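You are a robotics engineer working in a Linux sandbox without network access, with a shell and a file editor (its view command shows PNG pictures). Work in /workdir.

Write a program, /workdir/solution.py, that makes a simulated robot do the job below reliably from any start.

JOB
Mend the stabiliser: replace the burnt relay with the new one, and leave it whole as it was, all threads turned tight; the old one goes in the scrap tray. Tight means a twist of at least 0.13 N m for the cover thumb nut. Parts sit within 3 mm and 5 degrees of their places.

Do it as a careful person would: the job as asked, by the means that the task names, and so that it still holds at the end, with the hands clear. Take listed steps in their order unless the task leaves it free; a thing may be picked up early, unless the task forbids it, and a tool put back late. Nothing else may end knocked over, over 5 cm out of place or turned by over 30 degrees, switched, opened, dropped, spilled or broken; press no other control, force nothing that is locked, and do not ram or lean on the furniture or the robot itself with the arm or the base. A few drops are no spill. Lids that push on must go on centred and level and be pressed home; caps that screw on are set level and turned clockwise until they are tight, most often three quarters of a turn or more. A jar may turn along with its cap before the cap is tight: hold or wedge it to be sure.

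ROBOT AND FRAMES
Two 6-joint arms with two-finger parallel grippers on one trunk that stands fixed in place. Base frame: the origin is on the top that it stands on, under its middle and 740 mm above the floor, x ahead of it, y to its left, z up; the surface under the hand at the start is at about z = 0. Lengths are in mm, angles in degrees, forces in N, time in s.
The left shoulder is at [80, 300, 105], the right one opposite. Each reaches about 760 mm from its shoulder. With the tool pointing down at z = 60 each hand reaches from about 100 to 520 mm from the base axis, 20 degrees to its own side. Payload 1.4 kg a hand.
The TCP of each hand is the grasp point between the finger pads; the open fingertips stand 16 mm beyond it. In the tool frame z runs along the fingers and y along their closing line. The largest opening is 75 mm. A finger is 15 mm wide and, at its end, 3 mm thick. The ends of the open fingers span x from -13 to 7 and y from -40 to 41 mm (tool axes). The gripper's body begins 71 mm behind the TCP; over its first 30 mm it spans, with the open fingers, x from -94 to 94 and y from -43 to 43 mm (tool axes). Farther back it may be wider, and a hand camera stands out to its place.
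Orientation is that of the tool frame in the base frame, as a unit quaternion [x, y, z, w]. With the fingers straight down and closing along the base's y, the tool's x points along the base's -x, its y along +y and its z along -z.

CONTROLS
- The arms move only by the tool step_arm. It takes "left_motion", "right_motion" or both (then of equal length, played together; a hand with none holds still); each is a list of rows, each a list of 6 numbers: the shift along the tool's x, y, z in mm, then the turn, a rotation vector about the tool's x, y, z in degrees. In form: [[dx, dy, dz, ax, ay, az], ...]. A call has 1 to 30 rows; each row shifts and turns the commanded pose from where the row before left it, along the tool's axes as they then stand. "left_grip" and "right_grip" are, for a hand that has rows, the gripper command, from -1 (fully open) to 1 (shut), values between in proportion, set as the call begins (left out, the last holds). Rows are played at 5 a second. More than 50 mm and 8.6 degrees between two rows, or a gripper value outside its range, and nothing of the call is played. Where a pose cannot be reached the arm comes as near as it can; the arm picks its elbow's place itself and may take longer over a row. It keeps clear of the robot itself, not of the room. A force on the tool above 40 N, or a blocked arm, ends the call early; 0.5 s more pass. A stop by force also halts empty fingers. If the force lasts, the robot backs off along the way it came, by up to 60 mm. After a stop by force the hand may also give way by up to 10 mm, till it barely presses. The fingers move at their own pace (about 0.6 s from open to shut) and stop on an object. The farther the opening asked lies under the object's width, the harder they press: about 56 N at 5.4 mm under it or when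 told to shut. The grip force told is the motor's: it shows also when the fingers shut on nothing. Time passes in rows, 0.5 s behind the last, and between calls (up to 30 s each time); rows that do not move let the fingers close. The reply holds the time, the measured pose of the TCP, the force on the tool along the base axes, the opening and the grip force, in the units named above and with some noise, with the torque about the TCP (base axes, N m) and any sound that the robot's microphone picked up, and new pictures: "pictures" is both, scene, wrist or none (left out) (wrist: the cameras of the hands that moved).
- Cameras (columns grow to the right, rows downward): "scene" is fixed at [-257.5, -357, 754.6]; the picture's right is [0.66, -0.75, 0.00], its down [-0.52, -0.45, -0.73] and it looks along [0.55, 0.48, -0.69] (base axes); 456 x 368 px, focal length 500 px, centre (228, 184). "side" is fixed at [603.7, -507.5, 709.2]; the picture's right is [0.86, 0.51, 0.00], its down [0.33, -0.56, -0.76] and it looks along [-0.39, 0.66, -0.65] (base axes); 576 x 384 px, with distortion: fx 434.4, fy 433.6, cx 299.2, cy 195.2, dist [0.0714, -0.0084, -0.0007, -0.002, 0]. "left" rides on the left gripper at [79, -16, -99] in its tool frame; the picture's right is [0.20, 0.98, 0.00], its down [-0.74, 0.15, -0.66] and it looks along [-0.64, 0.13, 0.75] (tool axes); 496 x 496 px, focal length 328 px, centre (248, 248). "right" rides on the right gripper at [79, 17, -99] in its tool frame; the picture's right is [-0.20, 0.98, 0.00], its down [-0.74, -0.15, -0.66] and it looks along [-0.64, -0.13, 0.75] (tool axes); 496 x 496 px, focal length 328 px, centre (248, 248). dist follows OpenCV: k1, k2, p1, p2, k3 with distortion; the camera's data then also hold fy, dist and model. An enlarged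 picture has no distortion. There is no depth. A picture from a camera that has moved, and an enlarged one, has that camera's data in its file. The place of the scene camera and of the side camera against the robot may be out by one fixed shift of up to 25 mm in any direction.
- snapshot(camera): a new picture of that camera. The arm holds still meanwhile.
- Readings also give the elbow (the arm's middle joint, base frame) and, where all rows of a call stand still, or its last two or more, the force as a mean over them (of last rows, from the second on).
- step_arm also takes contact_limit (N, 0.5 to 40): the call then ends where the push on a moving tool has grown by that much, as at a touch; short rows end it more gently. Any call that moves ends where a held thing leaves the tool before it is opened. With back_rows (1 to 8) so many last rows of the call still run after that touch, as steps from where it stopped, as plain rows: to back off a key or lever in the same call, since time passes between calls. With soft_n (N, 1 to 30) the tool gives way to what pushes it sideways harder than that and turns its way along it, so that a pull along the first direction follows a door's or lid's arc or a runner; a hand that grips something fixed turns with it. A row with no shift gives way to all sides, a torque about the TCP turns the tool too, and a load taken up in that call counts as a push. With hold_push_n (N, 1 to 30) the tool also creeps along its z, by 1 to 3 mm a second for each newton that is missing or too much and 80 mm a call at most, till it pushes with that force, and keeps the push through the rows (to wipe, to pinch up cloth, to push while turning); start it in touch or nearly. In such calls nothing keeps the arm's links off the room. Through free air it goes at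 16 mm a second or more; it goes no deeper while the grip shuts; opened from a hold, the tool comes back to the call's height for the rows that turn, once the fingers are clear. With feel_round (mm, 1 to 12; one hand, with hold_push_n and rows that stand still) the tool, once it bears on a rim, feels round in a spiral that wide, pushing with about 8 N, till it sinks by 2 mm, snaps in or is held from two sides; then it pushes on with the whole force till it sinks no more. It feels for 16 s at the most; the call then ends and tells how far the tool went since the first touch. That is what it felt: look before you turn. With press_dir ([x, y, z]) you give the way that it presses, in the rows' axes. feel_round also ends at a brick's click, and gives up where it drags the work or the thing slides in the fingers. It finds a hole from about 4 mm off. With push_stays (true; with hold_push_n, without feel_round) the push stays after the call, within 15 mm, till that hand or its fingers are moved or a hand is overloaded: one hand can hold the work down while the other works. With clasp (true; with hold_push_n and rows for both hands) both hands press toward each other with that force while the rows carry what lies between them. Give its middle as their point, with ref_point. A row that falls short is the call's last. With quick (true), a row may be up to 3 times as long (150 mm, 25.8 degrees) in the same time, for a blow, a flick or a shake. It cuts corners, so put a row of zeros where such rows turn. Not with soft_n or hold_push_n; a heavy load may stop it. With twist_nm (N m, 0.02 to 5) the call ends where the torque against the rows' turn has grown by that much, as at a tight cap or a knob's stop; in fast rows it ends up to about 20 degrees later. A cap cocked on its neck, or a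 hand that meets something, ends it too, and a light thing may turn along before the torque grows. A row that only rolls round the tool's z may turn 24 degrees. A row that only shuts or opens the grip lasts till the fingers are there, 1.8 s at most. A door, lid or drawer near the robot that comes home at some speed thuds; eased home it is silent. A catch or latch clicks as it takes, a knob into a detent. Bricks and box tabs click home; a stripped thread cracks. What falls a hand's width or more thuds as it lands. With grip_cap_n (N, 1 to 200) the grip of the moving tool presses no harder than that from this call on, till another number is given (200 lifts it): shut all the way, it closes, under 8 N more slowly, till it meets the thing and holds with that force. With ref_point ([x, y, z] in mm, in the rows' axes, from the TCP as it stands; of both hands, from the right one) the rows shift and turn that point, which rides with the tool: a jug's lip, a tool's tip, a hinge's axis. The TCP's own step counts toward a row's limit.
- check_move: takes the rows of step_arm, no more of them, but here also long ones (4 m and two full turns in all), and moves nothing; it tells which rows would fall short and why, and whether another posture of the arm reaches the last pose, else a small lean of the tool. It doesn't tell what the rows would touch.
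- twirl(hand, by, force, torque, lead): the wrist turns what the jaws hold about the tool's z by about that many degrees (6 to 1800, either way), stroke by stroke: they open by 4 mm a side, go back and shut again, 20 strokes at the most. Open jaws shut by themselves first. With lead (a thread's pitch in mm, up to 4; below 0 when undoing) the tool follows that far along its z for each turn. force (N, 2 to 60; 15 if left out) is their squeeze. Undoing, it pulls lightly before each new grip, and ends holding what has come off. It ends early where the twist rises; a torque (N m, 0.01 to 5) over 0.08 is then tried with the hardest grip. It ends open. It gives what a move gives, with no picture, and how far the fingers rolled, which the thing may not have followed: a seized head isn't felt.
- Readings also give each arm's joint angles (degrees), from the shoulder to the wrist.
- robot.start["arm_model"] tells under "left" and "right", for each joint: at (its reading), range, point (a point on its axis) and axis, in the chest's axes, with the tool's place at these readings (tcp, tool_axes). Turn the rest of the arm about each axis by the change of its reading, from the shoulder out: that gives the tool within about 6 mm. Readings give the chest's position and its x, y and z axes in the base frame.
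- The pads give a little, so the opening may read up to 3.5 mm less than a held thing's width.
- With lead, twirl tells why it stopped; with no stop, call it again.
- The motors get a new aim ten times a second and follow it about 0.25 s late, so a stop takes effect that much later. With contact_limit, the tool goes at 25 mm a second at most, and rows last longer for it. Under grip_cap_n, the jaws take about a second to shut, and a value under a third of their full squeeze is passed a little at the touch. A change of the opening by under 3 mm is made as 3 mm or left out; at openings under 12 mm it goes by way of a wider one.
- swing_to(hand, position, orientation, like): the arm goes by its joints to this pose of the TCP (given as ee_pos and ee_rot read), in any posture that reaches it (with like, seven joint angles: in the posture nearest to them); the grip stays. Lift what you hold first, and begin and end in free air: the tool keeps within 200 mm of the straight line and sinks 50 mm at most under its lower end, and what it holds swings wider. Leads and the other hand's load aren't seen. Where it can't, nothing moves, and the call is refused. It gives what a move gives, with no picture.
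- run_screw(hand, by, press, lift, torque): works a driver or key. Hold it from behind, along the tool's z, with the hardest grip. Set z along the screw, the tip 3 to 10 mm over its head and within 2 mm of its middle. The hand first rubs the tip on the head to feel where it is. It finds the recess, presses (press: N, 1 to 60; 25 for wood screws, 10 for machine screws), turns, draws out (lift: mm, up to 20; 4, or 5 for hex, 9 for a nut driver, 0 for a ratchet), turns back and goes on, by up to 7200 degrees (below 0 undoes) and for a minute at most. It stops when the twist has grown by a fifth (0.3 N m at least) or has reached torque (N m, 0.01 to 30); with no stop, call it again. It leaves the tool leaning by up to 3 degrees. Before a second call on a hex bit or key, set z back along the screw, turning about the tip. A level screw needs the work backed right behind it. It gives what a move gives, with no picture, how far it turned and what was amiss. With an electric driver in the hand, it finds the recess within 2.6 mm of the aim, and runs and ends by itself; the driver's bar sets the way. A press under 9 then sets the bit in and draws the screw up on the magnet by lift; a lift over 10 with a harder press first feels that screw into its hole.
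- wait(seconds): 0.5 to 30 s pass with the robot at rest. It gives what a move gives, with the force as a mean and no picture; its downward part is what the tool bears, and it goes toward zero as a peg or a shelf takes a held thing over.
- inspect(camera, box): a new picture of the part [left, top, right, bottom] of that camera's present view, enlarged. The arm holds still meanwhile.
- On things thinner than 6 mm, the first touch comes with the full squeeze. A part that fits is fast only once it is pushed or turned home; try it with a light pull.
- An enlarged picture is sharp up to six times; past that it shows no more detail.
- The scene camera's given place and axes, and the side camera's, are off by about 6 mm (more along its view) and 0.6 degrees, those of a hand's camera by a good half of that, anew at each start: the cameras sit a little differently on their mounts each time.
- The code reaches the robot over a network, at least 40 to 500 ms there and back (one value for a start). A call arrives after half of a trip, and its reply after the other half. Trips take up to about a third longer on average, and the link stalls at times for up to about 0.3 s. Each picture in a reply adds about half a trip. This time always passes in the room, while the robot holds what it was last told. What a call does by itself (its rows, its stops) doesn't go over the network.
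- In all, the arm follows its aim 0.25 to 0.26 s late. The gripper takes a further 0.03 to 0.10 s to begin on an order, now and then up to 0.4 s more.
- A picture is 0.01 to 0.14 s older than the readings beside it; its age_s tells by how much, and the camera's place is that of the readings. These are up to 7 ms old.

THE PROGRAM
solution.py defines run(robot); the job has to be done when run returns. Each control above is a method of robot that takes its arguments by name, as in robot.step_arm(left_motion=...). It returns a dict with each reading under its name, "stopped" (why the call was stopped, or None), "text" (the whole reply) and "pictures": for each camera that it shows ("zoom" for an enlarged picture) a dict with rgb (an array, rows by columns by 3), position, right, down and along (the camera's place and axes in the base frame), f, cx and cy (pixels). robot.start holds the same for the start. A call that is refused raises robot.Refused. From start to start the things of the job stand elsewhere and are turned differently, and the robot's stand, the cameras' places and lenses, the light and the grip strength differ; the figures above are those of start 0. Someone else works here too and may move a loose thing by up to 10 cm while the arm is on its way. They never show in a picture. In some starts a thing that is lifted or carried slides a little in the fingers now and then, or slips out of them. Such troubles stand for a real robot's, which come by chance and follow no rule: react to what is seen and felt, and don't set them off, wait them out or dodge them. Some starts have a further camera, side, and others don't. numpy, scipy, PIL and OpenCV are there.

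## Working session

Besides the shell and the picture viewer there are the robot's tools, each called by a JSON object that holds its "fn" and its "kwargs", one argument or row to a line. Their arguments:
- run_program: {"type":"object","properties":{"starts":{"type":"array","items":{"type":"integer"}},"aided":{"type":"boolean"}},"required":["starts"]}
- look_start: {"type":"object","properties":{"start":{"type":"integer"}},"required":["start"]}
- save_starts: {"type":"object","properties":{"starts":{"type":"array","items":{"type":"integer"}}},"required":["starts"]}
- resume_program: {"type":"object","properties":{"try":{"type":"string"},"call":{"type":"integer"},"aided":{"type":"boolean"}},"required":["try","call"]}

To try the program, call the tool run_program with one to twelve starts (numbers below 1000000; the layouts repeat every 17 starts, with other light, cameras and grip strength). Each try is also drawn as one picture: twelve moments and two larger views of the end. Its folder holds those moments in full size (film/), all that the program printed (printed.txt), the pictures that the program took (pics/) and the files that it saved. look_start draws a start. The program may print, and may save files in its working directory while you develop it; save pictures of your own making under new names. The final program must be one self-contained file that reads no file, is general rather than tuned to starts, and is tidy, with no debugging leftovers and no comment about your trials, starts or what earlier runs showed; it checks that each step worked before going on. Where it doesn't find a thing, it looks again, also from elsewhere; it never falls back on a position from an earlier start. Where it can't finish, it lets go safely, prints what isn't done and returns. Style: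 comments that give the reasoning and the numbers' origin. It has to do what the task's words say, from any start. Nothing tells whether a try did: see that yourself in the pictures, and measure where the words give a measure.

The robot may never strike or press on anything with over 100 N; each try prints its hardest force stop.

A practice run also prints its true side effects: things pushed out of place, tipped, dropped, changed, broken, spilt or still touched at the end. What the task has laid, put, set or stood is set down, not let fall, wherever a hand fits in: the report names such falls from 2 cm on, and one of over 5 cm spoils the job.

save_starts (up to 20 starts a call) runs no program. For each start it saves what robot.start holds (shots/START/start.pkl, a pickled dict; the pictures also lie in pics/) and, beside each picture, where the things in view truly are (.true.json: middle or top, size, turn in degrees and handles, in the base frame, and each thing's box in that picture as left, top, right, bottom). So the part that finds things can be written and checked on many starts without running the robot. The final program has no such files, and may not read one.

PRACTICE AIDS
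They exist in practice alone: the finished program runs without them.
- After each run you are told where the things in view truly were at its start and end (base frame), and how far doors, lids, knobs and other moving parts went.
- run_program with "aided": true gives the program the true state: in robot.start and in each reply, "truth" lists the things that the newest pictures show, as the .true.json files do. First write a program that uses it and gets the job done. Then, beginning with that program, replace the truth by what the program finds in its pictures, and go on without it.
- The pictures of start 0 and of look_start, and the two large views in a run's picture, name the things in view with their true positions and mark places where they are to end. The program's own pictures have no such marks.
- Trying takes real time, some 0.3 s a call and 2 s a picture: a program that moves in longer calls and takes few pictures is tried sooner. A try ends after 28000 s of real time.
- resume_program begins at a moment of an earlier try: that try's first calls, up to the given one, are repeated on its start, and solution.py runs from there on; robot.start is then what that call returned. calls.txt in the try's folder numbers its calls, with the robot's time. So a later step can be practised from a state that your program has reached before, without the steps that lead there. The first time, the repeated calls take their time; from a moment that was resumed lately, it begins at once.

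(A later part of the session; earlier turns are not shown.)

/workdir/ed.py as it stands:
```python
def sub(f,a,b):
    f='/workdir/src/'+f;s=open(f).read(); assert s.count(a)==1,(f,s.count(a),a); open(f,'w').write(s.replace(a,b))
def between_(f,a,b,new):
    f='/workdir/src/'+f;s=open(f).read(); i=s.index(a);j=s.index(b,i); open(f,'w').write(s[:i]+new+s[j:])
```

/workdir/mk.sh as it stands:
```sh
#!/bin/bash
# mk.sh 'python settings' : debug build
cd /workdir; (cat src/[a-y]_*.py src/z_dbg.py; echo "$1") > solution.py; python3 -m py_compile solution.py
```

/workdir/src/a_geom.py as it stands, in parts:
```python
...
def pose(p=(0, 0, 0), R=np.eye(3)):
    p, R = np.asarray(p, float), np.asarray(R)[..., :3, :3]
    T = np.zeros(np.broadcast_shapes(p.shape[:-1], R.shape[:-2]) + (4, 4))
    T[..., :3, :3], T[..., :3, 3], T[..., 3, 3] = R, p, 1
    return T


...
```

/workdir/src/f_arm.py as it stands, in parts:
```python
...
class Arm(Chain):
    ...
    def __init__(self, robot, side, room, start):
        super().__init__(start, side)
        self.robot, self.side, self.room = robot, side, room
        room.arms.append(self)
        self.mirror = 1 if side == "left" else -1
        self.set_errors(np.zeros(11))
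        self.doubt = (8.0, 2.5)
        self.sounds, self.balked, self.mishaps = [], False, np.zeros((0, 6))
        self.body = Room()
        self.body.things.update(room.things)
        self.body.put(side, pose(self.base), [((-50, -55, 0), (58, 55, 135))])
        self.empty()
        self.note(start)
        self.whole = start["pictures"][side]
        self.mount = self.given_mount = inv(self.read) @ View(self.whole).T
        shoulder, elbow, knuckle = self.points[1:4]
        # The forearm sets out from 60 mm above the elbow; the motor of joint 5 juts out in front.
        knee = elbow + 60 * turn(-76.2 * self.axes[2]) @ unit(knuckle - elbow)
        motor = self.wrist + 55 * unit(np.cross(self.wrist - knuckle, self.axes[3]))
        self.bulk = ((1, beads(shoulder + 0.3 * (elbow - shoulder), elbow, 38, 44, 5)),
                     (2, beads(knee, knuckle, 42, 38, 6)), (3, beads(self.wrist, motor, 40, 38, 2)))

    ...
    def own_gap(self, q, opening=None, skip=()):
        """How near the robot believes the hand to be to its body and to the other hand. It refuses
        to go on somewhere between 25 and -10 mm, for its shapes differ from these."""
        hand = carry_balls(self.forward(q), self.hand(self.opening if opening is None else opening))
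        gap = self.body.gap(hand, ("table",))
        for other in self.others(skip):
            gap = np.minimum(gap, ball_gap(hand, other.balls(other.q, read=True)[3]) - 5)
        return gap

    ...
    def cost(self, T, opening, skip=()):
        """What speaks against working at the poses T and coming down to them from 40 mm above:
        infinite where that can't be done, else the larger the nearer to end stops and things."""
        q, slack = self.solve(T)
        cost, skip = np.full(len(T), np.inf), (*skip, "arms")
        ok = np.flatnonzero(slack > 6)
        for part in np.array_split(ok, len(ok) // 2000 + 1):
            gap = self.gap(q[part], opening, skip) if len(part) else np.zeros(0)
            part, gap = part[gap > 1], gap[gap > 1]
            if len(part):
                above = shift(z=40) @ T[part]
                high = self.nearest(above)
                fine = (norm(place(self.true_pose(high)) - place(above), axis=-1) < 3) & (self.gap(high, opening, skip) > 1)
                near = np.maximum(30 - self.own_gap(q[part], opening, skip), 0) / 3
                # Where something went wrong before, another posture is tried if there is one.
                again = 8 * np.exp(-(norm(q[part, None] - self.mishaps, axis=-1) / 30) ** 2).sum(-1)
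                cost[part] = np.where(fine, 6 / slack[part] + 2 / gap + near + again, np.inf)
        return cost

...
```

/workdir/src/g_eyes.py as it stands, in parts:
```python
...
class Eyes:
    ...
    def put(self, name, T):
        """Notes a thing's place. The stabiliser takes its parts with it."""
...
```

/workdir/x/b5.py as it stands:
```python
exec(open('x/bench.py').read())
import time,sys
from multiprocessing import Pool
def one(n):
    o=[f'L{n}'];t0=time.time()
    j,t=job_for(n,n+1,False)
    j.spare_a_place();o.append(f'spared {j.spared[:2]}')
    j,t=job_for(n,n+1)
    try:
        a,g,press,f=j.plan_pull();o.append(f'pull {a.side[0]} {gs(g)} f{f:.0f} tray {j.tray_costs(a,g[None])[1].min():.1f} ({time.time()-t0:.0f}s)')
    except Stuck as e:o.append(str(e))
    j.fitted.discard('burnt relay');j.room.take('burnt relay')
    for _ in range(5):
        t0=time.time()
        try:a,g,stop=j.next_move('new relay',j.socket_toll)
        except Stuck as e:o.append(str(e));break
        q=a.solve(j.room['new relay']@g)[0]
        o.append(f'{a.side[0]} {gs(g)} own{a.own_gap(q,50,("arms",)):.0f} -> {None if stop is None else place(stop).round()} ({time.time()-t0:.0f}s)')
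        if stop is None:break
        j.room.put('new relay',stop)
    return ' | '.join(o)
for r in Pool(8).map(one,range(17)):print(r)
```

```bash
cd /workdir; cat > /tmp/p.py <<'EOF'
exec(open('/workdir/ed.py').read())
sub('f_arm.py','''        self.body.put(side, pose(self.base), [((-50, -55, 0), (58, 55, 135))])
''','''        self.body.put(side, pose(self.base), [((-34, -106, 0), (42, 106, 62)), ((-54, -30, 0), (60, 30, 155)),
                                              ((-32, -54, 0), (36, 54, 155))])
''')
sub('f_arm.py','between 25 and -10 mm','between 12 and -15 mm')
sub('f_arm.py','np.maximum(30 - self.own_gap(q[part], opening, skip), 0) / 3','np.maximum(18 - self.own_gap(q[part], opening, skip), 0) / 2')
EOF
python3 /tmp/p.py; python3 -c "exec(open('x/body5.py').read())" | head -16; sed -i 's/^    try:$/    try:\n        if n>=0:raise Stuck("-")/;s/Pool(8)/Pool(2)/' x/b5.py; OMP_NUM_THREADS=1 python3 -c "exec(open('x/b5.py').read())" | cut -c1-250
```

```text
('cam', 'base') 84 [-18. -10.  -6.  -3.   1.]
('fing', 'base') 73 [-11.  -7.  -3.   3.  10.]
('rail', 'base') 29 [-16.  -7.  -3.   0.   3.]
('tips', 'base') 69 [-11.  -5.  -2.   1.   5.]
('wrist', 'base') 1 [-22. -22. -22. -22. -22.]
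('cam', 'foot') 8 [-23. -22. -14.  -8.  -4.]
('fing', 'foot') 40 [-19. -15.  -7.  -0.   4.]
('motor', 'foot') 1 [-14. -14. -14. -14. -14.]
('rail', 'foot') 21 [-19. -17.  -8.  -3.   3.]
('tips', 'foot') 8 [-4.  0.  4.  6. 10.]
('cam', 'mast') 17 [-17. -16. -12.  -6.  -1.]
('fing', 'mast') 5 [-4. -3.  4.  5.  6.]
('rail', 'mast') 6 [-10.  -9.  -8.  -5.   1.]
('cam', 'up') 13 [-14. -11.  -8.  -6.  -4.]
('fing', 'base') [(-16, 106, 106, 63), (-10, 116, 70, 68), (-8, 115, 73, 70), (-7, 97, 69, 72), (-6, 118, 66, 61), (-4, 107, 66, 69), (-3, 119, -62, 48), (-1, 78, 14, 83), (0, 78, 65, 123), (3, 83, 16, 107), (4, 84, 47, 61), (7, 88, 34, 81), (12, 89, 3, 87)]
('rail', 'base') [(-18, 68, 122, 138), (-13, 77, -30, 143), (-10, 122, 81, 66), (-7, 117, -73, 78), (-6, 81, -16, 127), (-5, 83, 60, 109), (-4, 83, 120, 115), (-3, 83, 37, 144), (-2, 84, -125, 136), (-1, 87, 17, 84), (0, 89, 55, 157), (1, 90, -33, 128), (1, 81, 138, 148), (2, 93, 24, 120), (9, 95, 10, 137)]
L0 | spared [ 400. -500.] | - | l b90 [-0. -5. 29.] own195 -> [310. 388.  18.] (1s) | l b50 [-0. -4. 32.] own111 -> [223. 210.  24.] (0s) | l b20 [ 0.  2. 34.] own59 -> None (0s)
L1 | spared [ 350. -500.] | - | r b80 [-0. -5. 30.] own22 -> [ 200. -315.   18.] (1s) | l b50 [-0. -4. 32.] own166 -> [173. 260.  24.] (0s) | l b20 [-2.  0. 34.] own26 -> None (0s)
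L2 | spared [450. 350.] | - | l b60 [-0. -4. 32.] own32 -> [223. 110.  24.] (0s) | r b10 [-0. -1. 34.] own104 -> None (0s)
L3 | spared [350. 500.] | - | l b50 [-0. -4. 32.] own98 -> [223. 210.  24.] (0s) | r b20 [-2.  0. 34.] own205 -> None (0s)
L4 | spared [ 400. -500.] | - | l b50 [-0. -4. 32.] own134 -> [223. 210.  24.] (0s) | l b20 [ 0.  2. 34.] own53 -> None (0s)
L5 | spared [400. 500.] | - | l b50 [-0. -4. 32.] own55 -> [223. 210.  24.] (0s) | r b30 [-2.  0. 33.] own191 -> None (0s)
L6 | spared [400. 500.] | - | r b90 [ -0. -22.  26.] own12 -> [ 95. 114.  18.] (2s) | r b50 [-0. -4. 32.] own22 -> [223. 110.  24.] (0s) | r b10 [-0. -1. 34.] own113 -> None (0s)
L7 | spared [450. 450.] | - | l b100 [-0. -5. 28.] own29 -> [305. 286.  17.] (2s) | l b60 [-0. -4. 32.] own92 -> [223. 110.  24.] (0s) | r b10 [-0. -1. 34.] own104 -> None (0s)
L8 | spared [ 350. -500.] | - | r b40 [ -0. -14.  43.] own173 -> [173. 210.  24.] (1s) | r b50 [-0. -4. 32.] own129 -> [173. 210.  24.] (0s) | r b20 [-0. -2. 34.] own86 -> None (0s)
L9 | spared [500. 500.] | - | l b100 [-0. -5. 28.] own68 -> [395. 114.  18.] (2s) | r b60 [-0. -4. 32.] own322 -> [223. 210.  24.] (0s) | l b20 [-2.  0. 34.] own32 -> None (0s)
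L10 | spared [ 400. -450.] | - | l b90 [-0. -5. 29.] own35 -> [313. 392.  18.] (1s) | l b50 [-0. -4. 32.] own57 -> [173. 260.  24.] (0s) | l b30 [-3.  0. 33.] own19 -> None (0s)
L11 | spared [400. 450.] | - | l b50 [ -0. -10.  34.] own13 -> [223. 110.  24.] (0s) | r b10 [-0. -1. 34.] own100 -> None (0s)
L12 | spared [ 400. -500.] | - | r b100 [-0. -5. 28.] own23 -> [ 400. -185.   18.] (2s) | r b60 [-0. -4. 32.] own216 -> [223. 210.  24.] (0s) | l b20 [-2.  0. 34.] own31 -> None (0s)
L13 | spared [ 350. -500.] | - | l b100 [-0. -5. 28.] own61 -> [213. 492.  18.] (1s) | l b50 [-0. -4. 32.] own63 -> [173. 260.  24.] (0s) | l b20 [-2.  0. 34.] own31 -> None (0s)
L14 | spared [ 400. -500.] | - | l b50 [-0. -4. 32.] own38 -> [223. 210.  24.] (0s) | r b30 [-2.  0. 33.] own190 -> None (0s)
L15 | spared [350. 500.] | - | l b60 [ -0. -11.  32.] own11 -> [223. 210.  24.] (0s) | l b0 [ 0. -0. 34.] own58 -> None (0s)
L16 | spared [450. 450.] | - | r b80 [ -0. -22.  30.] own83 -> [215. 203.  18.] (1s) | r b50 [-0. -4. 32.] own124 -> [107. 120.  24.] (0s) | r b0 [-0. -0. 34.] own50 -> None (0s)
```

```bash
cd /workdir; ./mk.sh ''; cat > sm.sh <<'EOF'
#!/bin/bash
# sm.sh run start : short log
grep -v '^   \[' runs/$1_start$2/log.txt | grep -v 'stroke\|lower\|bear\|File\|\^\^\|^    \|leaflet\|^  S ' | cut -c1-${3:-170}
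EOF
chmod +x sm.sh
```

```text
(no output)
```

{"fn": "run_program", "kwargs": {
  "starts": [51,52,54,55,56,58,60,62,63,64,65,67],
  "aided": true
}}

```text
start 51: the program ran to its end; ended at 973 s after 708 calls; force stops 0; side effects: none; picture: runs/040_start51/film.png
truly, at the start (base frame, mm): stabiliser cover middle [253.0, 10.0, 99.0], turned -90.0 degrees; new relay middle [359.0, 175.0, 18.0], turned 20.0 degrees; cover thumb nut middle [289.0, -62.0, 129.0], turned -90.0 degrees; cover thumb nut middle [217.0, 82.0, 129.0], turned -90.0 degrees; scrap top [238.0, -220.0, 4.0], turned -90.0 degrees; scrap tray middle [238.0, -220.0, 13.0], turned -90.0 degrees; relay holder middle [223.0, 210.0, 10.0], turned -90.0 degrees; leaflet middle [547.0, 65.0, 133.0], turned -99.0 degrees; voltage stabiliser middle [253.0, 10.0, 67.0], turned -90.0 degrees
truly, at the end (base frame, mm): stabiliser cover middle [253.0, 10.0, 99.0], turned -90.0 degrees; new relay middle [241.0, -36.0, 81.0], turned -90.0 degrees; cover thumb nut middle [289.0, -62.0, 128.0], turned -93.0 degrees; cover thumb nut middle [217.0, 82.0, 128.0], turned 68.0 degrees; burnt relay middle [238.0, -221.0, 22.0], turned -76.0 degrees; scrap top [238.0, -220.0, 4.0], turned -90.0 degrees; scrap tray middle [238.0, -220.0, 13.0], turned -90.0 degrees; relay holder middle [224.0, 211.0, 10.0], turned -90.0 degrees; voltage stabiliser middle [253.0, 10.0, 67.0], turned -90.0 degrees; leaflet middle [547.0, 65.0, 133.0], turned -99.0 degrees
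972.9 == END call 708 t 972.9 real 1123

start 52: the program ran to its end; ended at 1222 s after 821 calls; force stops 0; side effects: none; picture: runs/040_start52/film.png
truly, at the start (base frame, mm): stabiliser cover middle [203.0, 60.0, 99.0], turned -90.0 degrees; new relay middle [7.0, 127.0, 18.0], turned -131.0 degrees; cover thumb nut middle [239.0, -12.0, 129.0], turned -90.0 degrees; cover thumb nut middle [167.0, 132.0, 129.0], turned -90.0 degrees; scrap top [188.0, -170.0, 4.0], turned -90.0 degrees; scrap tray middle [188.0, -170.0, 13.0], turned -90.0 degrees; relay holder middle [173.0, 260.0, 10.0], turned -90.0 degrees; leaflet middle [470.0, -48.0, 133.0], turned -104.0 degrees; voltage stabiliser middle [203.0, 60.0, 67.0], turned -90.0 degrees
truly, at the end (base frame, mm): stabiliser cover middle [204.0, 61.0, 99.0], turned -90.0 degrees; new relay middle [191.0, 14.0, 81.0], turned -91.0 degrees; cover thumb nut middle [239.0, -12.0, 128.0], turned -81.0 degrees; cover thumb nut middle [167.0, 132.0, 128.0], turned -53.0 degrees; burnt relay middle [189.0, -173.0, 22.0], turned -165.0 degrees; scrap top [188.0, -170.0, 4.0], turned -90.0 degrees; relay holder middle [164.0, 263.0, 10.0], turned -90.0 degrees; scrap tray middle [188.0, -170.0, 13.0], turned -90.0 degrees; voltage stabiliser middle [203.0, 60.0, 67.0], turned -90.0 degrees; leaflet middle [470.0, -48.0, 133.0], turned -104.0 degrees
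1222.0 == END call 821 t 1222.0 real 1389

start 54: the program ran to its end; ended at 1347 s after 1079 calls; force stops 0; side effects: wj relay block was pushed out of place; picture: runs/040_start54/film.png
truly, at the start (base frame, mm): stabiliser cover middle [253.0, 10.0, 99.0], turned -90.0 degrees; new relay middle [355.0, 173.0, 18.0], turned 133.0 degrees; cover thumb nut middle [289.0, -62.0, 129.0], turned -90.0 degrees; cover thumb nut middle [217.0, 82.0, 129.0], turned -90.0 degrees; scrap top [238.0, -220.0, 4.0], turned -90.0 degrees; scrap tray middle [238.0, -220.0, 13.0], turned -90.0 degrees; relay holder middle [223.0, 210.0, 10.0], turned -90.0 degrees; leaflet middle [571.0, 52.0, 133.0], turned -110.0 degrees; voltage stabiliser middle [253.0, 10.0, 67.0], turned -90.0 degrees
truly, at the end (base frame, mm): stabiliser cover middle [253.0, 10.0, 99.0], turned -90.0 degrees; new relay middle [241.0, -36.0, 81.0], turned -89.0 degrees; cover thumb nut middle [289.0, -62.0, 128.0], turned -91.0 degrees; cover thumb nut middle [217.0, 82.0, 128.0], turned 67.0 degrees; scrap top [238.0, -219.0, 4.0], turned -90.0 degrees; relay holder middle [202.0, 260.0, 10.0], turned -91.0 degrees; scrap tray middle [238.0, -219.0, 13.0], turned -90.0 degrees; voltage stabiliser middle [253.0, 10.0, 67.0], turned -90.0 degrees
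738.9 Trouble: the new relay doesn't show in its place. @plug/fetch/leave/examine/w/read_key/study/confirm
813.3 Trouble: the holder doesn't show in its place. @plug/fetch/leave/stand_up/insert/confirm
1347.1 == END call 1079 t 1347.1 real 1583

start 55: the program ran to its end; ended at 1022 s after 672 calls; force stops 0; side effects: none; picture: runs/040_start55/film.png
truly, at the start (base frame, mm): stabiliser cover middle [253.0, 10.0, 99.0], turned -90.0 degrees; new relay middle [314.0, 220.0, 18.0], turned 80.0 degrees; cover thumb nut middle [289.0, -62.0, 129.0], turned -90.0 degrees; cover thumb nut middle [217.0, 82.0, 129.0], turned -90.0 degrees; scrap top [238.0, -220.0, 4.0], turned -90.0 degrees; relay holder middle [223.0, 210.0, 10.0], turned -90.0 degrees; scrap tray middle [238.0, -220.0, 13.0], turned -90.0 degrees; leaflet middle [500.0, 74.0, 133.0], turned -75.0 degrees; voltage stabiliser middle [253.0, 10.0, 67.0], turned -90.0 degrees
truly, at the end (base frame, mm): stabiliser cover middle [253.0, 11.0, 99.0], turned -90.0 degrees; new relay middle [241.0, -36.0, 81.0], turned -90.0 degrees; cover thumb nut middle [289.0, -62.0, 128.0], turned -88.0 degrees; cover thumb nut middle [217.0, 82.0, 128.0], turned -99.0 degrees; burnt relay middle [238.0, -214.0, 22.0], turned -87.0 degrees; scrap top [238.0, -220.0, 4.0], turned -90.0 degrees; scrap tray middle [238.0, -220.0, 13.0], turned -90.0 degrees; relay holder middle [223.0, 213.0, 10.0], turned -90.0 degrees; voltage stabiliser middle [253.0, 10.0, 67.0], turned -90.0 degrees; leaflet middle [500.0, 74.0, 133.0], turned -75.0 degrees
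1021.6 == END call 672 t 1021.6 real 1170

start 56: the program ran to its end; ended at 1117 s after 707 calls; force stops 0; side effects: none; picture: runs/040_start56/film.png
truly, at the start (base frame, mm): stabiliser cover middle [253.0, 10.0, 99.0], turned -90.0 degrees; new relay middle [327.0, 178.0, 18.0], turned 161.0 degrees; cover thumb nut middle [289.0, -62.0, 129.0], turned -90.0 degrees; cover thumb nut middle [217.0, 82.0, 129.0], turned -90.0 degrees; scrap top [238.0, -220.0, 4.0], turned -90.0 degrees; scrap tray middle [238.0, -220.0, 13.0], turned -90.0 degrees; relay holder middle [223.0, 210.0, 10.0], turned -90.0 degrees; leaflet middle [558.0, 61.0, 133.0], turned -77.0 degrees; voltage stabiliser middle [253.0, 10.0, 67.0], turned -90.0 degrees
truly, at the end (base frame, mm): stabiliser cover middle [253.0, 11.0, 99.0], turned -90.0 degrees; new relay middle [242.0, -36.0, 81.0], turned -89.0 degrees; cover thumb nut middle [289.0, -62.0, 129.0], turned -84.0 degrees; cover thumb nut middle [217.0, 82.0, 128.0], turned 32.0 degrees; burnt relay middle [239.0, -214.0, 22.0], turned -87.0 degrees; scrap top [238.0, -220.0, 4.0], turned -90.0 degrees; scrap tray middle [238.0, -220.0, 13.0], turned -90.0 degrees; relay holder middle [223.0, 207.0, 10.0], turned -90.0 degrees; voltage stabiliser middle [253.0, 10.0, 67.0], turned -90.0 degrees
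1116.5 == END call 707 t 1116.5 real 1265

start 58: the program ran to its end; ended at 895 s after 595 calls; force stops 2, the hardest at 43 N; side effects: none; picture: runs/040_start58/film.png
truly, at the start (base frame, mm): stabiliser cover middle [253.0, -90.0, 99.0], turned -90.0 degrees; new relay middle [229.0, 220.0, 18.0], turned 128.0 degrees; cover thumb nut middle [289.0, -162.0, 129.0], turned -90.0 degrees; cover thumb nut middle [217.0, -18.0, 129.0], turned -90.0 degrees; scrap top [238.0, -320.0, 4.0], turned -90.0 degrees; leaflet middle [522.0, -188.0, 133.0], turned -74.0 degrees; scrap tray middle [238.0, -320.0, 13.0], turned -90.0 degrees; voltage stabiliser middle [253.0, -90.0, 67.0], turned -90.0 degrees; relay holder middle [223.0, 110.0, 10.0], turned -90.0 degrees
truly, at the end (base frame, mm): stabiliser cover middle [500.0, 349.0, 53.0], turned -40.0 degrees; new relay middle [276.0, 372.0, 18.0], turned 73.0 degrees; cover thumb nut middle [399.0, -499.0, 7.0], turned -98.0 degrees; cover thumb nut middle [352.0, 100.0, 7.0], turned 2.0 degrees; burnt relay middle [246.0, -323.0, 22.0], turned -49.0 degrees; scrap top [238.0, -320.0, 4.0], turned -90.0 degrees; scrap tray middle [238.0, -320.0, 13.0], turned -90.0 degrees; relay holder middle [223.0, 110.0, 10.0], turned -90.0 degrees; voltage stabiliser middle [253.0, -90.0, 67.0], turned -90.0 degrees; leaflet middle [522.0, -188.0, 133.0], turned -74.0 degrees
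716.3 Trouble: something is in the way of the new relay. @plug/fetch/leave/w/set_down
754.9 Trouble: something is in the way of the new relay. @recover/empty_hands/put_aside/leave/w/set_down
778.6 Trouble: something is in the way of the new relay. @recover/empty_hands/put_aside/leave/w/set_down
800.2 Trouble: the left arm would meet the robot's body. @recover/empty_hands/put_aside/leave/w/set_down/w/lower
824.7 Trouble: something is in the way of the new relay. @recover/empty_hands/put_aside/leave/w/set_down
824.7 NOT DONE plug the new relay in
849.8 Trouble: something is in the way of the new relay. @<lambda>/empty_hands/put_aside/leave/w/set_down
875.9 Trouble: something is in the way of the new relay. @recover/empty_hands/put_aside/leave/w/set_down

start 60: the program ran to its end; ended at 1191 s after 795 calls; force stops 0; side effects: none; picture: runs/040_start60/film.png
truly, at the start (base frame, mm): stabiliser cover middle [253.0, 10.0, 99.0], turned -90.0 degrees; new relay middle [303.0, 280.0, 18.0], turned 1.0 degrees; cover thumb nut middle [289.0, -62.0, 129.0], turned -90.0 degrees; cover thumb nut middle [217.0, 82.0, 129.0], turned -90.0 degrees; scrap top [238.0, -220.0, 4.0], turned -90.0 degrees; scrap tray middle [238.0, -220.0, 13.0], turned -90.0 degrees; relay holder middle [223.0, 210.0, 10.0], turned -90.0 degrees; voltage stabiliser middle [253.0, 10.0, 67.0], turned -90.0 degrees; leaflet middle [601.0, -28.0, 133.0], turned -97.0 degrees
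truly, at the end (base frame, mm): stabiliser cover middle [253.0, 10.0, 99.0], turned -90.0 degrees; new relay middle [241.0, -36.0, 81.0], turned -89.0 degrees; cover thumb nut middle [289.0, -62.0, 128.0], turned 78.0 degrees; cover thumb nut middle [217.0, 82.0, 129.0], turned -90.0 degrees; burnt relay middle [240.0, -223.0, 22.0], turned 179.0 degrees; scrap top [240.0, -217.0, 4.0], turned -90.0 degrees; scrap tray middle [240.0, -217.0, 13.0], turned -90.0 degrees; relay holder middle [225.0, 212.0, 10.0], turned -90.0 degrees; voltage stabiliser middle [253.0, 10.0, 67.0], turned -90.0 degrees
1190.6 == END call 795 t 1190.6 real 1402

start 62: the program ran to its end; ended at 1005 s after 700 calls; force stops 0; side effects: none; picture: runs/040_start62/film.png
truly, at the start (base frame, mm): stabiliser cover middle [253.0, -90.0, 99.0], turned -90.0 degrees; new relay middle [109.0, 83.0, 18.0], turned 164.0 degrees; cover thumb nut middle [289.0, -162.0, 129.0], turned -90.0 degrees; cover thumb nut middle [217.0, -18.0, 129.0], turned -90.0 degrees; scrap top [238.0, -320.0, 4.0], turned -90.0 degrees; scrap tray middle [238.0, -320.0, 13.0], turned -90.0 degrees; voltage stabiliser middle [253.0, -90.0, 67.0], turned -90.0 degrees; relay holder middle [223.0, 110.0, 10.0], turned -90.0 degrees; leaflet middle [580.0, -45.0, 133.0], turned -87.0 degrees
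truly, at the end (base frame, mm): stabiliser cover middle [250.0, -89.0, 99.0], turned -92.0 degrees; new relay middle [236.0, -135.0, 81.0], turned -92.0 degrees; cover thumb nut middle [284.0, -163.0, 134.0], turned -98.0 degrees; cover thumb nut middle [217.0, -17.0, 129.0], turned 96.0 degrees; burnt relay middle [242.0, -311.0, 22.0], turned -124.0 degrees; scrap top [238.0, -320.0, 4.0], turned -90.0 degrees; scrap tray middle [238.0, -320.0, 13.0], turned -90.0 degrees; relay holder middle [225.0, 110.0, 10.0], turned -90.0 degrees; voltage stabiliser middle [250.0, -90.0, 67.0], turned -92.0 degrees
954.0 Trouble: the second nut isn't on its stud. @<lambda>/screw_on/w/stroke
968.9 Trouble: the second nut doesn't show in its place. @recover/study/confirm
978.0 Trouble: the second nut doesn't show in its place. @recover/study/confirm
987.1 Trouble: the second nut doesn't show in its place. @recover/study/confirm
996.5 Trouble: the second nut doesn't show in its place. @recover/study/confirm
996.5 NOT DONE tighten the second nut

start 63: the program ran to its end; ended at 1256 s after 811 calls; force stops 0; side effects: none; picture: runs/040_start63/film.png
truly, at the start (base frame, mm): stabiliser cover middle [253.0, 10.0, 99.0], turned -90.0 degrees; new relay middle [104.0, 117.0, 18.0], turned 0.0 degrees; cover thumb nut middle [289.0, -62.0, 129.0], turned -90.0 degrees; cover thumb nut middle [217.0, 82.0, 129.0], turned -90.0 degrees; scrap top [238.0, -220.0, 4.0], turned -90.0 degrees; scrap tray middle [238.0, -220.0, 13.0], turned -90.0 degrees; relay holder middle [223.0, 210.0, 10.0], turned -90.0 degrees; leaflet middle [572.0, 52.0, 133.0], turned -71.0 degrees; voltage stabiliser middle [253.0, 10.0, 67.0], turned -90.0 degrees
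truly, at the end (base frame, mm): stabiliser cover middle [253.0, 11.0, 99.0], turned -90.0 degrees; new relay middle [241.0, -36.0, 81.0], turned -92.0 degrees; cover thumb nut middle [289.0, -62.0, 128.0], turned 76.0 degrees; cover thumb nut middle [217.0, 82.0, 128.0], turned 64.0 degrees; burnt relay middle [238.0, -223.0, 22.0], turned -151.0 degrees; scrap top [238.0, -220.0, 4.0], turned -90.0 degrees; relay holder middle [223.0, 212.0, 10.0], turned -90.0 degrees; scrap tray middle [238.0, -220.0, 13.0], turned -90.0 degrees; voltage stabiliser middle [253.0, 10.0, 67.0], turned -90.0 degrees
484.1 Trouble: the left arm didn't get where it was sent. @pull/go
748.3 Trouble: the right arm would meet the robot's body. @plug/fetch/leave/stand_up/insert/w/lower
1256.3 == END call 811 t 1256.3 real 1487

start 64: the program ran to its end; ended at 555 s after 412 calls; force stops 0; side effects: none; picture: runs/040_start64/film.png
truly, at the start (base frame, mm): stabiliser cover middle [203.0, 60.0, 99.0], turned -90.0 degrees; new relay middle [284.0, 257.0, 18.0], turned -14.0 degrees; cover thumb nut middle [239.0, -12.0, 129.0], turned -90.0 degrees; cover thumb nut middle [167.0, 132.0, 129.0], turned -90.0 degrees; scrap top [188.0, -170.0, 4.0], turned -90.0 degrees; relay holder middle [173.0, 260.0, 10.0], turned -90.0 degrees; leaflet middle [451.0, 164.0, 133.0], turned -91.0 degrees; voltage stabiliser middle [203.0, 60.0, 67.0], turned -90.0 degrees; scrap tray middle [188.0, -170.0, 13.0], turned -90.0 degrees
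truly, at the end (base frame, mm): stabiliser cover middle [199.0, 49.0, 118.0], turned -88.0 degrees; new relay middle [284.0, 257.0, 18.0], turned -14.0 degrees; cover thumb nut middle [450.0, 498.0, 7.0], turned 51.0 degrees; cover thumb nut middle [250.0, 398.0, 7.0], turned 6.0 degrees; scrap top [188.0, -170.0, 4.0], turned -90.0 degrees; relay holder middle [173.0, 260.0, 10.0], turned -90.0 degrees; scrap tray middle [188.0, -170.0, 13.0], turned -90.0 degrees; leaflet middle [451.0, 164.0, 133.0], turned -91.0 degrees; voltage stabiliser middle [203.0, 60.0, 67.0], turned -90.0 degrees
133.0 Trouble: the new relay doesn't show in its place. @find_parts/study/confirm
141.7 Trouble: the new relay doesn't show in its place. @recover/study/confirm
427.9 Trouble: the cover slipped out of the fingers. @take_cover_off/fetch/lift/move/follow/trace/play
526.8 Trouble: the cover can't be found. @recover/w/find
532.5 Trouble: the key of the burnt relay can't be made out. @look_inside/w/read_key
536.5 Trouble: the key of the burnt relay can't be made out. @look_inside/w/read_key
540.5 Trouble: the key of the burnt relay can't be made out. @look_inside/w/read_key
544.4 Trouble: the key of the burnt relay can't be made out. @look_inside/w/read_key
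548.4 Trouble: the key of the burnt relay can't be made out. @look_inside/w/read_key
548.4 NOT DONE look inside

start 65: the program ran to its end; ended at 1118 s after 709 calls; force stops 0; side effects: none; picture: runs/040_start65/film.png
truly, at the start (base frame, mm): stabiliser cover middle [253.0, 10.0, 99.0], turned -90.0 degrees; new relay middle [321.0, 210.0, 18.0], turned 156.0 degrees; cover thumb nut middle [289.0, -62.0, 129.0], turned -90.0 degrees; cover thumb nut middle [217.0, 82.0, 129.0], turned -90.0 degrees; scrap top [238.0, -220.0, 4.0], turned -90.0 degrees; scrap tray middle [238.0, -220.0, 13.0], turned -90.0 degrees; relay holder middle [223.0, 210.0, 10.0], turned -90.0 degrees; leaflet middle [474.0, -10.0, 133.0], turned -90.0 degrees; voltage stabiliser middle [253.0, 10.0, 67.0], turned -90.0 degrees
truly, at the end (base frame, mm): stabiliser cover middle [253.0, 11.0, 99.0], turned -90.0 degrees; new relay middle [242.0, -36.0, 81.0], turned -89.0 degrees; cover thumb nut middle [289.0, -62.0, 128.0], turned 36.0 degrees; cover thumb nut middle [217.0, 82.0, 128.0], turned -98.0 degrees; scrap top [238.0, -220.0, 4.0], turned -90.0 degrees; scrap tray middle [238.0, -220.0, 13.0], turned -90.0 degrees; relay holder middle [218.0, 201.0, 10.0], turned -91.0 degrees; voltage stabiliser middle [253.0, 10.0, 67.0], turned -90.0 degrees; leaflet middle [474.0, -10.0, 133.0], turned -90.0 degrees
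1117.4 == END call 709 t 1117.4 real 1318

start 67: the program ran to its end; ended at 902 s after 583 calls; force stops 0; side effects: none; picture: runs/040_start67/film.png
truly, at the start (base frame, mm): stabiliser cover middle [253.0, -90.0, 99.0], turned -90.0 degrees; new relay middle [94.0, 168.0, 18.0], turned 178.0 degrees; cover thumb nut middle [289.0, -162.0, 129.0], turned -90.0 degrees; cover thumb nut middle [217.0, -18.0, 129.0], turned -90.0 degrees; scrap top [238.0, -320.0, 4.0], turned -90.0 degrees; leaflet middle [470.0, -42.0, 133.0], turned -89.0 degrees; voltage stabiliser middle [253.0, -90.0, 67.0], turned -90.0 degrees; scrap tray middle [238.0, -320.0, 13.0], turned -90.0 degrees; relay holder middle [107.0, 120.0, 10.0], turned -87.0 degrees
truly, at the end (base frame, mm): stabiliser cover middle [499.0, 452.0, 53.0], turned -20.0 degrees; new relay middle [94.0, 168.0, 18.0], turned 178.0 degrees; cover thumb nut middle [401.0, -399.0, 7.0], turned -78.0 degrees; burnt relay middle [235.0, -327.0, 22.0], turned 149.0 degrees; scrap top [238.0, -320.0, 4.0], turned -90.0 degrees; scrap tray middle [238.0, -320.0, 13.0], turned -90.0 degrees; voltage stabiliser middle [253.0, -90.0, 67.0], turned -90.0 degrees; relay holder middle [107.0, 120.0, 10.0], turned -87.0 degrees; leaflet middle [470.0, -42.0, 133.0], turned -89.0 degrees
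520.3 Trouble: the left arm would meet the robot's body. @pull/w/lower
674.7 Trouble: the new relay was in the fingers' way. @plug/fetch/pick
727.6 Trouble: the right arm would meet the robot's body. @plug/fetch/pick/w/lower
775.2 Trouble: the new relay was in the fingers' way. @plug/fetch/pick
830.0 Trouble: the right arm would meet the robot's body. @plug/fetch/pick/w/lower
880.5 Trouble: the right arm would meet the robot's body. @plug/fetch/pick/w/lower
880.5 NOT DONE plug the new relay in
```

```bash
cd /workdir; sed -n '/^== 8/,/^== 9/p' runs/040_start54/log.txt | grep -v bear | cut -c1-150 | head -120
```

```text
== 8 plug the new relay in call 411 t 566.8 real 615
   [163] identify left new relay [348.  180.3  -0. ] 0.79 202
   [164] plug/examine/study/confirm new relay 0.73 202 [ 0.  -1.1  0.1 -0.1 -0.1 -0.1]
  move new relay left b50 [-0.  -3.8 32.2] [223.6 210.   24. ]
   [165] plug/fetch/pick/confirm new relay 0.63 188 [ 0.1 -0.4 -1.  -0.3  0.4 -0.1]
   lower plug/fetch/pick (1.5, 6) [-0.3  0.1 -0.2] [-0.6  0.8  0.1] [0.7 1.4 1.7]
   [166] plug/fetch/pick/confirm new relay 0.71 154 [-0.4  0.2  1.5  0.3 -0.2  0.1]
   [167] etch/leave/stand_up/insert/carry_over/check_hold new relay 0.76 110 [ 0.2 -0.4 -1.8 -0.4 -0.1  0.1]
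   [168] etch/leave/stand_up/insert/carry_over/check_hold new relay 0.73 93 [ 0.4  3.7 -4.5  3.9 -0.   0.2]
   [169] plug/fetch/leave/stand_up/insert/confirm holder 0.92 25 [-0.1  1.7 -0.1  0.  -0.   0.4]
   [170] plug/fetch/leave/stand_up/insert/check_hold new relay 0.74 93 [ 0.3  4.1 -2.5  4.4 -0.   0.1]
   [171] plug/fetch/leave/stand_up/insert/check_hold new relay 0.74 93 [ 0.3  4.1 -2.6  4.3  0.   0. ]
   [172] plug/fetch/leave/stand_up/insert/confirm holder 0.91 22 [-0.4 -0.   0.3 -0.   0.   0.3]
   lower ug/fetch/leave/stand_up/insert (8.5, 12, 14) [ 0.7  0.1 -0.2] [ 0.4 -1.3  9.9] [ 0.   1.1 11.7]
   [173] plug/fetch/leave/stand_up/insert/check_hold new relay 0.72 93 [ 0.1  0.  -0.2 -0.1 -0.  -0. ]
   [174] plug/fetch/leave/stand_up/insert/check_hold new relay 0.72 93 [ 0.1  0.  -0.2 -0.1 -0.  -0. ]
   [175] plug/fetch/leave/stand_up/insert/confirm holder 0.94 18 [-0.3  6.3  0.3  0.4  0.  -0.4]
   lower ug/fetch/leave/stand_up/insert (8.5, 12, 14) [ 0.6  0.1 -0.4] [ 0.7 -1.5  9.4] [-1.6  0.7 11.7]
   [176] plug/fetch/leave/stand_up/insert/check_hold new relay 0.74 93 [ 0.1 -0.  -0.  -0.  -0.  -0. ]
   [177] plug/fetch/leave/stand_up/insert/check_hold new relay 0.74 93 [ 0.1 -0.  -0.  -0.  -0.  -0. ]
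   [178] plug/fetch/leave/stand_up/insert/confirm holder 0.05 22 [-1.3  0.   0.   0.   0.1 -0.2]
   lower ug/fetch/leave/stand_up/insert (8.5, 12, 14) [ 0.6  0.2 -0.4] [ 0.9 -1.1  9.8] [-0.4  1.8 11.5]
   [179] plug/fetch/leave/stand_up/insert/check_hold new relay 0.72 92 [ 0.  0. -0. -0. -0. -0.]
   [180] plug/fetch/leave/stand_up/insert/check_hold new relay 0.72 92 [ 0.  0. -0. -0. -0. -0.]
   [181] plug/fetch/leave/stand_up/insert/confirm holder 0.04 24 [ 0.  -2.   0.  -0.1 -0.   0.1]
   lower ug/fetch/leave/stand_up/insert (8.5, 12, 14) [ 0.4  0.3 -0.2] [ 0.6 -0.6 10.1] [ 0.  -0.9  8.5]
   [182] plug/fetch/leave/stand_up/insert/check_hold new relay 0.73 92 [-0.  0. -0. -0.  0. -0.]
   [183] plug/fetch/leave/stand_up/insert/check_hold new relay 0.73 92 [ 0.  0. -0. -0.  0. -0.]
   [184] plug/fetch/leave/stand_up/insert/confirm holder 0.0 25 [ 0. -0.  0. -0. -0.  0.]
   lower ug/fetch/leave/stand_up/insert (8.5, 12, 14) [ 0.8  0.1 -0.2] [ 1.6 -0.7 10. ] [3.4 0.9 8.3]
   [185] plug/fetch/leave/stand_up/insert/check_hold new relay 0.72 92 [ 0.  0.  0.  0. -0. -0.]
   [186] plug/fetch/leave/stand_up/insert/check_hold new relay 0.72 92 [ 0.  0.  0.  0. -0. -0.]
   [187] plug/fetch/leave/stand_up/insert/confirm holder 0.09 23 [ 0.  -0.5  0.  -0.  -0.   0.1]
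   lower ug/fetch/leave/stand_up/insert (8.5, 12, 14) [ 0.6  0.4 -0.1] [ 0.4 -0.3  9.7] [ 0.  -1.9 10.1]
   [188] plug/fetch/leave/stand_up/insert/check_hold new relay 0.74 92 [-0. -0. -0. -0.  0. -0.]
   [189] plug/fetch/leave/stand_up/insert/check_hold new relay 0.74 92 [-0. -0. -0. -0.  0. -0.]
   [190] plug/fetch/leave/stand_up/insert/confirm holder 0.0 21 [-0. -0. -0. -0. -0.  0.]
   lower ug/fetch/leave/stand_up/insert (8.5, 12, 14) [ 0.8  0.1 -0.5] [ 0.9 -1.2  9.7] [ 2.   2.8 11.2]
   [191] plug/fetch/leave/stand_up/insert/check_hold new relay 0.72 92 [ 0.  0. -0.  0. -0. -0.]
   [192] plug/fetch/leave/stand_up/insert/check_hold new relay 0.71 91 [ 0.  0. -0.  0. -0. -0.]
   [193] plug/fetch/leave/stand_up/insert/confirm holder 0.04 25 [-0.   1.3 -0.   0.1  0.  -0.2]
   lower ug/fetch/leave/stand_up/insert (8.5, 12, 14) [ 0.2 -0.3  0. ] [-1.  -0.8  7.7] [-0.5  0.6  0.1]
   lower plug/fetch/leave/stand_up (-3, 4, 3) [ 1.1 -0.1 -0.5] [ 0.4 -2.3 -2.8] [-2.4 -0.1  5.2]
   [194] plug/fetch/leave/examine/read_key/study/confirm new relay 0.2 189 [-3.4  3.6  0.3 -0.1  0.  -1.1]
Trouble: the new relay doesn't show in its place. @plug/fetch/leave/examine/w/read_key/study/confirm
   [210] identify scene new relay [236. 156.   0.] 0.9 183
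  found new relay 746.5 [226.2 157.9  17.5] -92 truth ([226.0, 168.0, 18.0], -93.0, 90)
   [226] identify left new relay [226.2 157.9  -0. ] 0.89 151
   [227] recover/study/confirm new relay 0.84 151 [ 0.   0.   0.  -0.1  0.1  0.1]
   [243] identify left new relay [226.  159.1  -0. ] 0.87 148
   [244] plug/examine/study/confirm new relay 0.89 148 [-0.  -0.1  0.1 -0.1  0.  -0. ]
  move new relay left b120 [-0.  -4.3 26.5] [290.2 411.6  17.5]
   [245] plug/fetch/pick/confirm new relay 0.67 106 [-0.4 -0.9  0.2  0.2 -0.4  0.1]
   lower plug/fetch/pick (1.5, 6) [-0.4 -0.2 -0.1] [0.3 1.2 0.2] [-0.6 -0.6  2. ]
   [246] plug/fetch/pick/confirm new relay 0.74 78 [-0.5 -0.5  1.5 -0.6 -0.6  0. ]
   [247] plug/fetch/leave/set_down/carry_over/check_hold new relay 0.86 57 [-0.4 -0.9 -0.8 -0.4  0.3  0. ]
   [248] plug/fetch/leave/set_down/carry_over/check_hold new relay 0.86 56 [-0.4 -1.  -0.9 -0.4  0.3  0. ]
   lower plug/fetch/leave/set_down (-5, 4, 3) [ 0.1  0.2 -0.2] [ 0.2 -0.5  0.7] [-1.4 -1.2  9.7]
  set down [290.2 411.6  17.5] 90
   [264] identify left new relay [306.  392.6   0. ] 0.7 160
   [265] plug/fetch/leave/examine/study/confirm new relay 0.73 160 [ 0.  -0.5 -0.1  0.3  0.   0. ]
  move new relay left b60 [-0.  -4.3 31.5] [222.7 217.9  24. ]
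   [266] plug/fetch/pick/confirm new relay 0.72 127 [ 1.5  0.4 -1.2 -0.1 -0.3 -0.1]
   lower plug/fetch/pick (1.5, 6) [ 0.  -0.1 -0. ] [ 0.3 -0.6  0.4] [-4.   1.6 -0.8]
   [267] plug/fetch/pick/confirm new relay 0.72 109 [-0.3  0.2  0.4  0.  -0.   0. ]
   [268] etch/leave/stand_up/insert/carry_over/check_hold new relay 0.69 92 [-0.2 -1.2 -0.3  0.4  0.   0.1]
   [269] etch/leave/stand_up/insert/carry_over/check_hold new relay 0.71 92 [-0.3 -1.1 -0.3  0.5 -0.   0.1]
   [270] plug/fetch/leave/stand_up/insert/confirm holder 0.05 66 [-1.2 -1.1  0.1 -0.  -0.  -0. ]
Trouble: the holder doesn't show in its place. @plug/fetch/leave/stand_up/insert/confirm
   [275] identify scene holder [204. 256.   0.] 0.94 117
  found holder 824.1 [210.9 260.7  10. ] -1 truth ([206.0, 257.0, 10.0], -91.0, 0)
   [276] recover/study/confirm holder 0.98 117 [-3.5 -2.8 -1.2 -0.1  0.2  0.3]
   [277] s/put_aside/leave/set_down/carry_over/check_hold new relay 0.75 92 [-0.1  0.3 -0.1 -0.2  0.1 -0.2]
   [278] s/put_aside/leave/set_down/carry_over/check_hold new relay 0.75 92 [-0.1  0.3 -0.1 -0.2  0.2 -0.2]
   lower hands/put_aside/leave/set_down (-5, 4, 3) [-0.2 -0.3  0.5] [0.1 0.8 0.7] [ 5.5 -0.1 10.1]
  set down [236.8 457.6  17.5] 90
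   [294] identify left new relay [257.9 446.3   0. ] 0.85 144
   [295] mpty_hands/put_aside/leave/examine/study/confirm new relay 0.77 145 [ 0.  -1.  -0.1  0.1  0.   0.2]
   [311] identify left new relay [259.1 445.4  -0. ] 0.87 126
   [312] plug/examine/study/confirm new relay 0.71 125 [-0.1 -1.2 -0.1 -0.  -0.1  0.1]
  move new relay left b60 [-0.  -4.3 31.5] [215.  497.4  17.5]
   [313] plug/fetch/pick/confirm new relay 0.62 127 [-1.2  0.2 -1.8 -0.1 -0.3  0.2]
   lower plug/fetch/pick (1.5, 6) [-0.1 -0.1  0.1] [-0.  -0.  -1.6] [-0.3  0.6  2.2]
   [314] plug/fetch/pick/confirm new relay 0.71 112 [ 0.8 -0.6  1.6  0.1  0.1 -0. ]
   [315] plug/fetch/leave/set_down/carry_over/check_hold new relay 0.76 91 [-0.3 -0.5 -0.3  0.   0.1 -0.1]
   [316] plug/fetch/leave/set_down/carry_over/check_hold new relay 0.78 91 [-0.3 -0.5 -0.3  0.   0.1 -0.1]
   lower plug/fetch/leave/set_down (-5, 4, 3) [-0.1  0.8 -0.1] [1.5 0.4 1.4] [-1.9  0.3  7.6]
  set down [215.  497.4  17.5] 90
   [332] identify left new relay [192.7 501.9   0. ] 0.82 133
   [333] plug/fetch/leave/examine/study/confirm new relay 0.74 133 [ 0.1 -1.9 -0.  -0.  -0.  -0.1]
  move new relay left b40 [-0.  -8.4 36. ] [207.3 258.1  24. ]
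   [334] plug/fetch/pick/confirm new relay 0.65 186 [ 0.4 -1.1 -0.8  0.2  0.4 -0.4]
   lower plug/fetch/pick (1.5, 6) [-0.3 -0.2 -0.2] [-0.6  0.3 -1.5] [-0.9  0.2  0.4]
   [335] plug/fetch/pick/confirm new relay 0.72 111 [ 0.2 -1.4 -0.   0.  -0.2 -0.4]
   [336] etch/leave/stand_up/insert/carry_over/check_hold new relay 0.68 78 [ 0.1  0.2 -0.6  0.5  0.  -0.1]
   [337] etch/leave/stand_up/insert/carry_over/check_hold new relay 0.68 78 [ 0.1  1.6 -0.7  2.3 -0.  -0.2]
   [338] plug/fetch/leave/stand_up/insert/confirm holder 0.97 38 [-2.2 -0.3  1.1 -0.   0.1 -0.3]
   [339] plug/fetch/leave/stand_up/insert/check_hold new relay 0.68 79 [-0.   0.5  0.1  0.7  0.  -0.1]
   [340] plug/fetch/leave/stand_up/insert/check_hold new relay 0.71 79 [ 0.1  1.3  0.   1.7 -0.1 -0.1]
   [341] plug/fetch/leave/stand_up/insert/confirm holder 1.0 37 [0.1 0.2 0.4 0.  0.  0.1]
   lower ug/fetch/leave/stand_up/insert (8.5, 12, 14) [-0.  -0.2  0.1] [-0.1 -0.   7.8] [ 1.  -0.5 -0.2]
   lower plug/fetch/leave/stand_up (-3, 4, 3) [-0.5 -0.9 -0.1] [-2.3  1.4  0.1] [ 2.8 -2.1  4.7]
   [342] plug/fetch/leave/examine/read_key/study/confirm new relay 0.74 129 [ 0.9 -0.1  1.3  0.   0.5 -0. ]
   key 0.87   key 0.27   key 0.31   key 0.33 -> new relay 44 ([203.0, 259.0, 40.0], -46.0, 0)
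  move new relay left b10 [-0.9  0.  33.9] None
   [343] plug/fetch/pick/confirm new relay 0.76 179 [ 0.4 -0.3  1.5  0.   0.1  0.1]
   lower plug/fetch/pick (1.5, 6) [-0.   0.3  0. ] [ 0.8 -0.2 -1.1] [0.9 0.3 0.8]
   [344] plug/fetch/pick/confirm new relay 0.71 179 [-0.4 -0.4  1.3 -0.1  0.2 -0.6]
   [345] plug/insert/carry_over/check_hold new relay 0.58 125 [-0.7  0.4 -0.3  0.2  0.1 -0.5]
   [346] plug/insert/carry_over/check_hold new relay 0.57 120 [-1.1  0.5  0.6  0.3 -0.7 -0.3]
   [347] plug/insert/confirm chassis 0.89 260 [ 2.1  0.6  0.7 -0.1  0.4  0.2]
   [348] plug/insert/check_hold new relay 0.66 127 [ 0.  -0.  -0.  -0.   0.  -0.2]
   [349] plug/insert/check_hold new relay 0.66 127 [ 0.  -0.  -0.  -0.   0.  -0.2]
   [350] plug/insert/confirm chassis 0.88 198 [-0.4 -0.2  1.2 -0.2  0.4 -0.1]
   lower plug/insert (8.5, 12, 14) [ 0.3  0.  -0. ] [ 0.  -0.1  8.5] [-0.2  0.8  3.2]
   [351] plug/confirm new relay 0.73 195 [-0.2 -0.1 -0.5 -0.2  0.5  0.1]
== 9 put the cover on call 853 t 998.0 real 1199
```

```bash
cd /workdir; sed -n '/^== 8/,/^== 9/p' runs/040_start58/log.txt | grep -v bear | cut -c1-170 | head -40
```

```text
== 8 plug the new relay in call 384 t 619.5 real 615
   [145] identify left new relay [223.1 227.2  -0. ] 0.79 153
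   [146] plug/examine/study/confirm new relay 0.83 154 [-0.  -1.8  0.2 -0.   0.1  0.1]
  move new relay left b100 [-0.  -4.9 28.1] [305.2 285.7  17.5]
   [147] plug/fetch/pick/confirm new relay 0.57 205 [ 1.6 -2.2  1.1 -0.1 -0.4 -0.2]
   lower plug/fetch/pick (1.5, 6) [-0.   0.  -0.2] [0.3 0.3 0.3] [-0.3 -0.8  1.3]
   [148] plug/fetch/pick/confirm new relay 0.66 200 [ 0.8 -1.5 -0.2 -0.4  0.2  0.1]
   [149] plug/fetch/leave/set_down/carry_over/check_hold new relay 0.55 146 [-0.2  0.1 -0.4 -0.2  0.2  0.3]
   [150] plug/fetch/leave/set_down/carry_over/check_hold new relay 0.55 146 [-0.2  0.1 -0.4 -0.2  0.2  0.3]
   lower plug/fetch/leave/set_down (-5, 4, 3) [-0.2 -0.2 -0. ] [-1.   0.4  0.9] [-2.   0.9  9.2]
  set down [305.2 285.7  17.5] 90
   [166] identify left new relay [295.9 308.9  -0. ] 0.62 104
   [167] plug/fetch/leave/examine/study/confirm new relay 0.5 107 [-0.1 -0.3  1.8  0.1 -0.1  0.1]
  move new relay left b140 [-0.  -8.4 16. ] [294.8 314.3  17.5]
   [168] plug/fetch/pick/confirm new relay 0.65 69 [ 0.3  3.5 -0.5 -0.1 -0.  -0.1]
   lower plug/fetch/pick (1.5, 6) [0.1 0.1 0.1] [1.2 0.2 1. ] [-1.6 -0.5  1.5]
   [169] plug/fetch/pick/confirm new relay 0.78 80 [ 0.2  0.2  0.4  0.  -0.1  0.3]
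   [170] plug/fetch/leave/set_down/carry_over/check_hold new relay 0.51 41 [-0.3 -1.5  0.2 -0.4  0.1  0.1]
   [171] plug/fetch/leave/set_down/carry_over/check_hold new relay 0.4 80 [ -0.5  -5.2  -8.6 -15.6  -0.1  -0. ]
   lower plug/fetch/leave/set_down (-5, 4, 3) [ 0.8 -0.  -0.2] [ 0.1 -2.2 21.7] [ 0.6  0.  24.5]
Trouble: something is in the way of the new relay. @plug/fetch/leave/w/set_down
   [172] s/put_aside/leave/set_down/carry_over/check_hold new relay 0.66 38 [-0.  -4.1 -1.4 -1.6  0.  -0.1]
   [173] s/put_aside/leave/set_down/carry_over/check_hold new relay 0.6 57 [ 0.1  7.9  6.7 19.3  0.1  0.1]
   ! 753.9 stopped in row 1 (left hand): the force on the tool passed its limit at 43 N (the readings are from after the stop); the  recover/empty_hands/put_aside/leave/s
   lower hands/put_aside/leave/set_down (-5, 4, 3) [-1.8  0.7 -0.5] [ 2.2  4.4 29.2] [-1.   0.5  0.8]
Trouble: something is in the way of the new relay. @recover/empty_hands/put_aside/leave/w/set_down
   [174] s/put_aside/leave/set_down/carry_over/check_hold new relay 0.5 38 [-0.  -0.1 -0.2 -0.1  0.  -0.1]
   [175] s/put_aside/leave/set_down/carry_over/check_hold new relay 0.7 40 [-0.1  1.4 -9.4 -1.9  0.   0. ]
   lower hands/put_aside/leave/set_down (-5, 4, 3) [-0.4  0.3 -0. ] [ 1.7  1.3 22.5] [ 0.6 -0.4 11.8]
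Trouble: something is in the way of the new relay. @recover/empty_hands/put_aside/leave/w/set_down
   [176] s/put_aside/leave/set_down/carry_over/check_hold new relay 0.59 41 [-0.   0.1  0.8  0.1 -0.  -0.1]
   [177] s/put_aside/leave/set_down/carry_over/check_hold new relay 0.31 71 [ -0.   -0.8  -0.5 -14.8   0.   -0.1]
Trouble: the left arm would meet the robot's body. @recover/empty_hands/put_aside/leave/w/set_down/w/lower
   [178] s/put_aside/leave/set_down/carry_over/check_hold new relay 0.72 40 [-0.  -0.4 -1.4 -0.4  0.   0. ]
   [179] s/put_aside/leave/set_down/carry_over/check_hold new relay 0.78 40 [-0.  -0.4 -1.5 -0.7 -0.   0.1]
   lower hands/put_aside/leave/set_down (-5, 4, 3) [-0.2  0.4 -0.2] [ 0.1  1.5 22.5] [ 4.4 -1.1 16.4]
Trouble: something is in the way of the new relay. @recover/empty_hands/put_aside/leave/w/set_down
NOT DONE plug the new relay in
   [180] s/put_aside/leave/set_down/carry_over/check_hold new relay 0.72 40 [ 0.  -0.  -0.1  0.1  0.   0. ]
   [181] s/put_aside/leave/set_down/carry_over/check_hold new relay 0.64 58 [ 0.   1.2  0.9 12.2 -0.1 -0.2]
```

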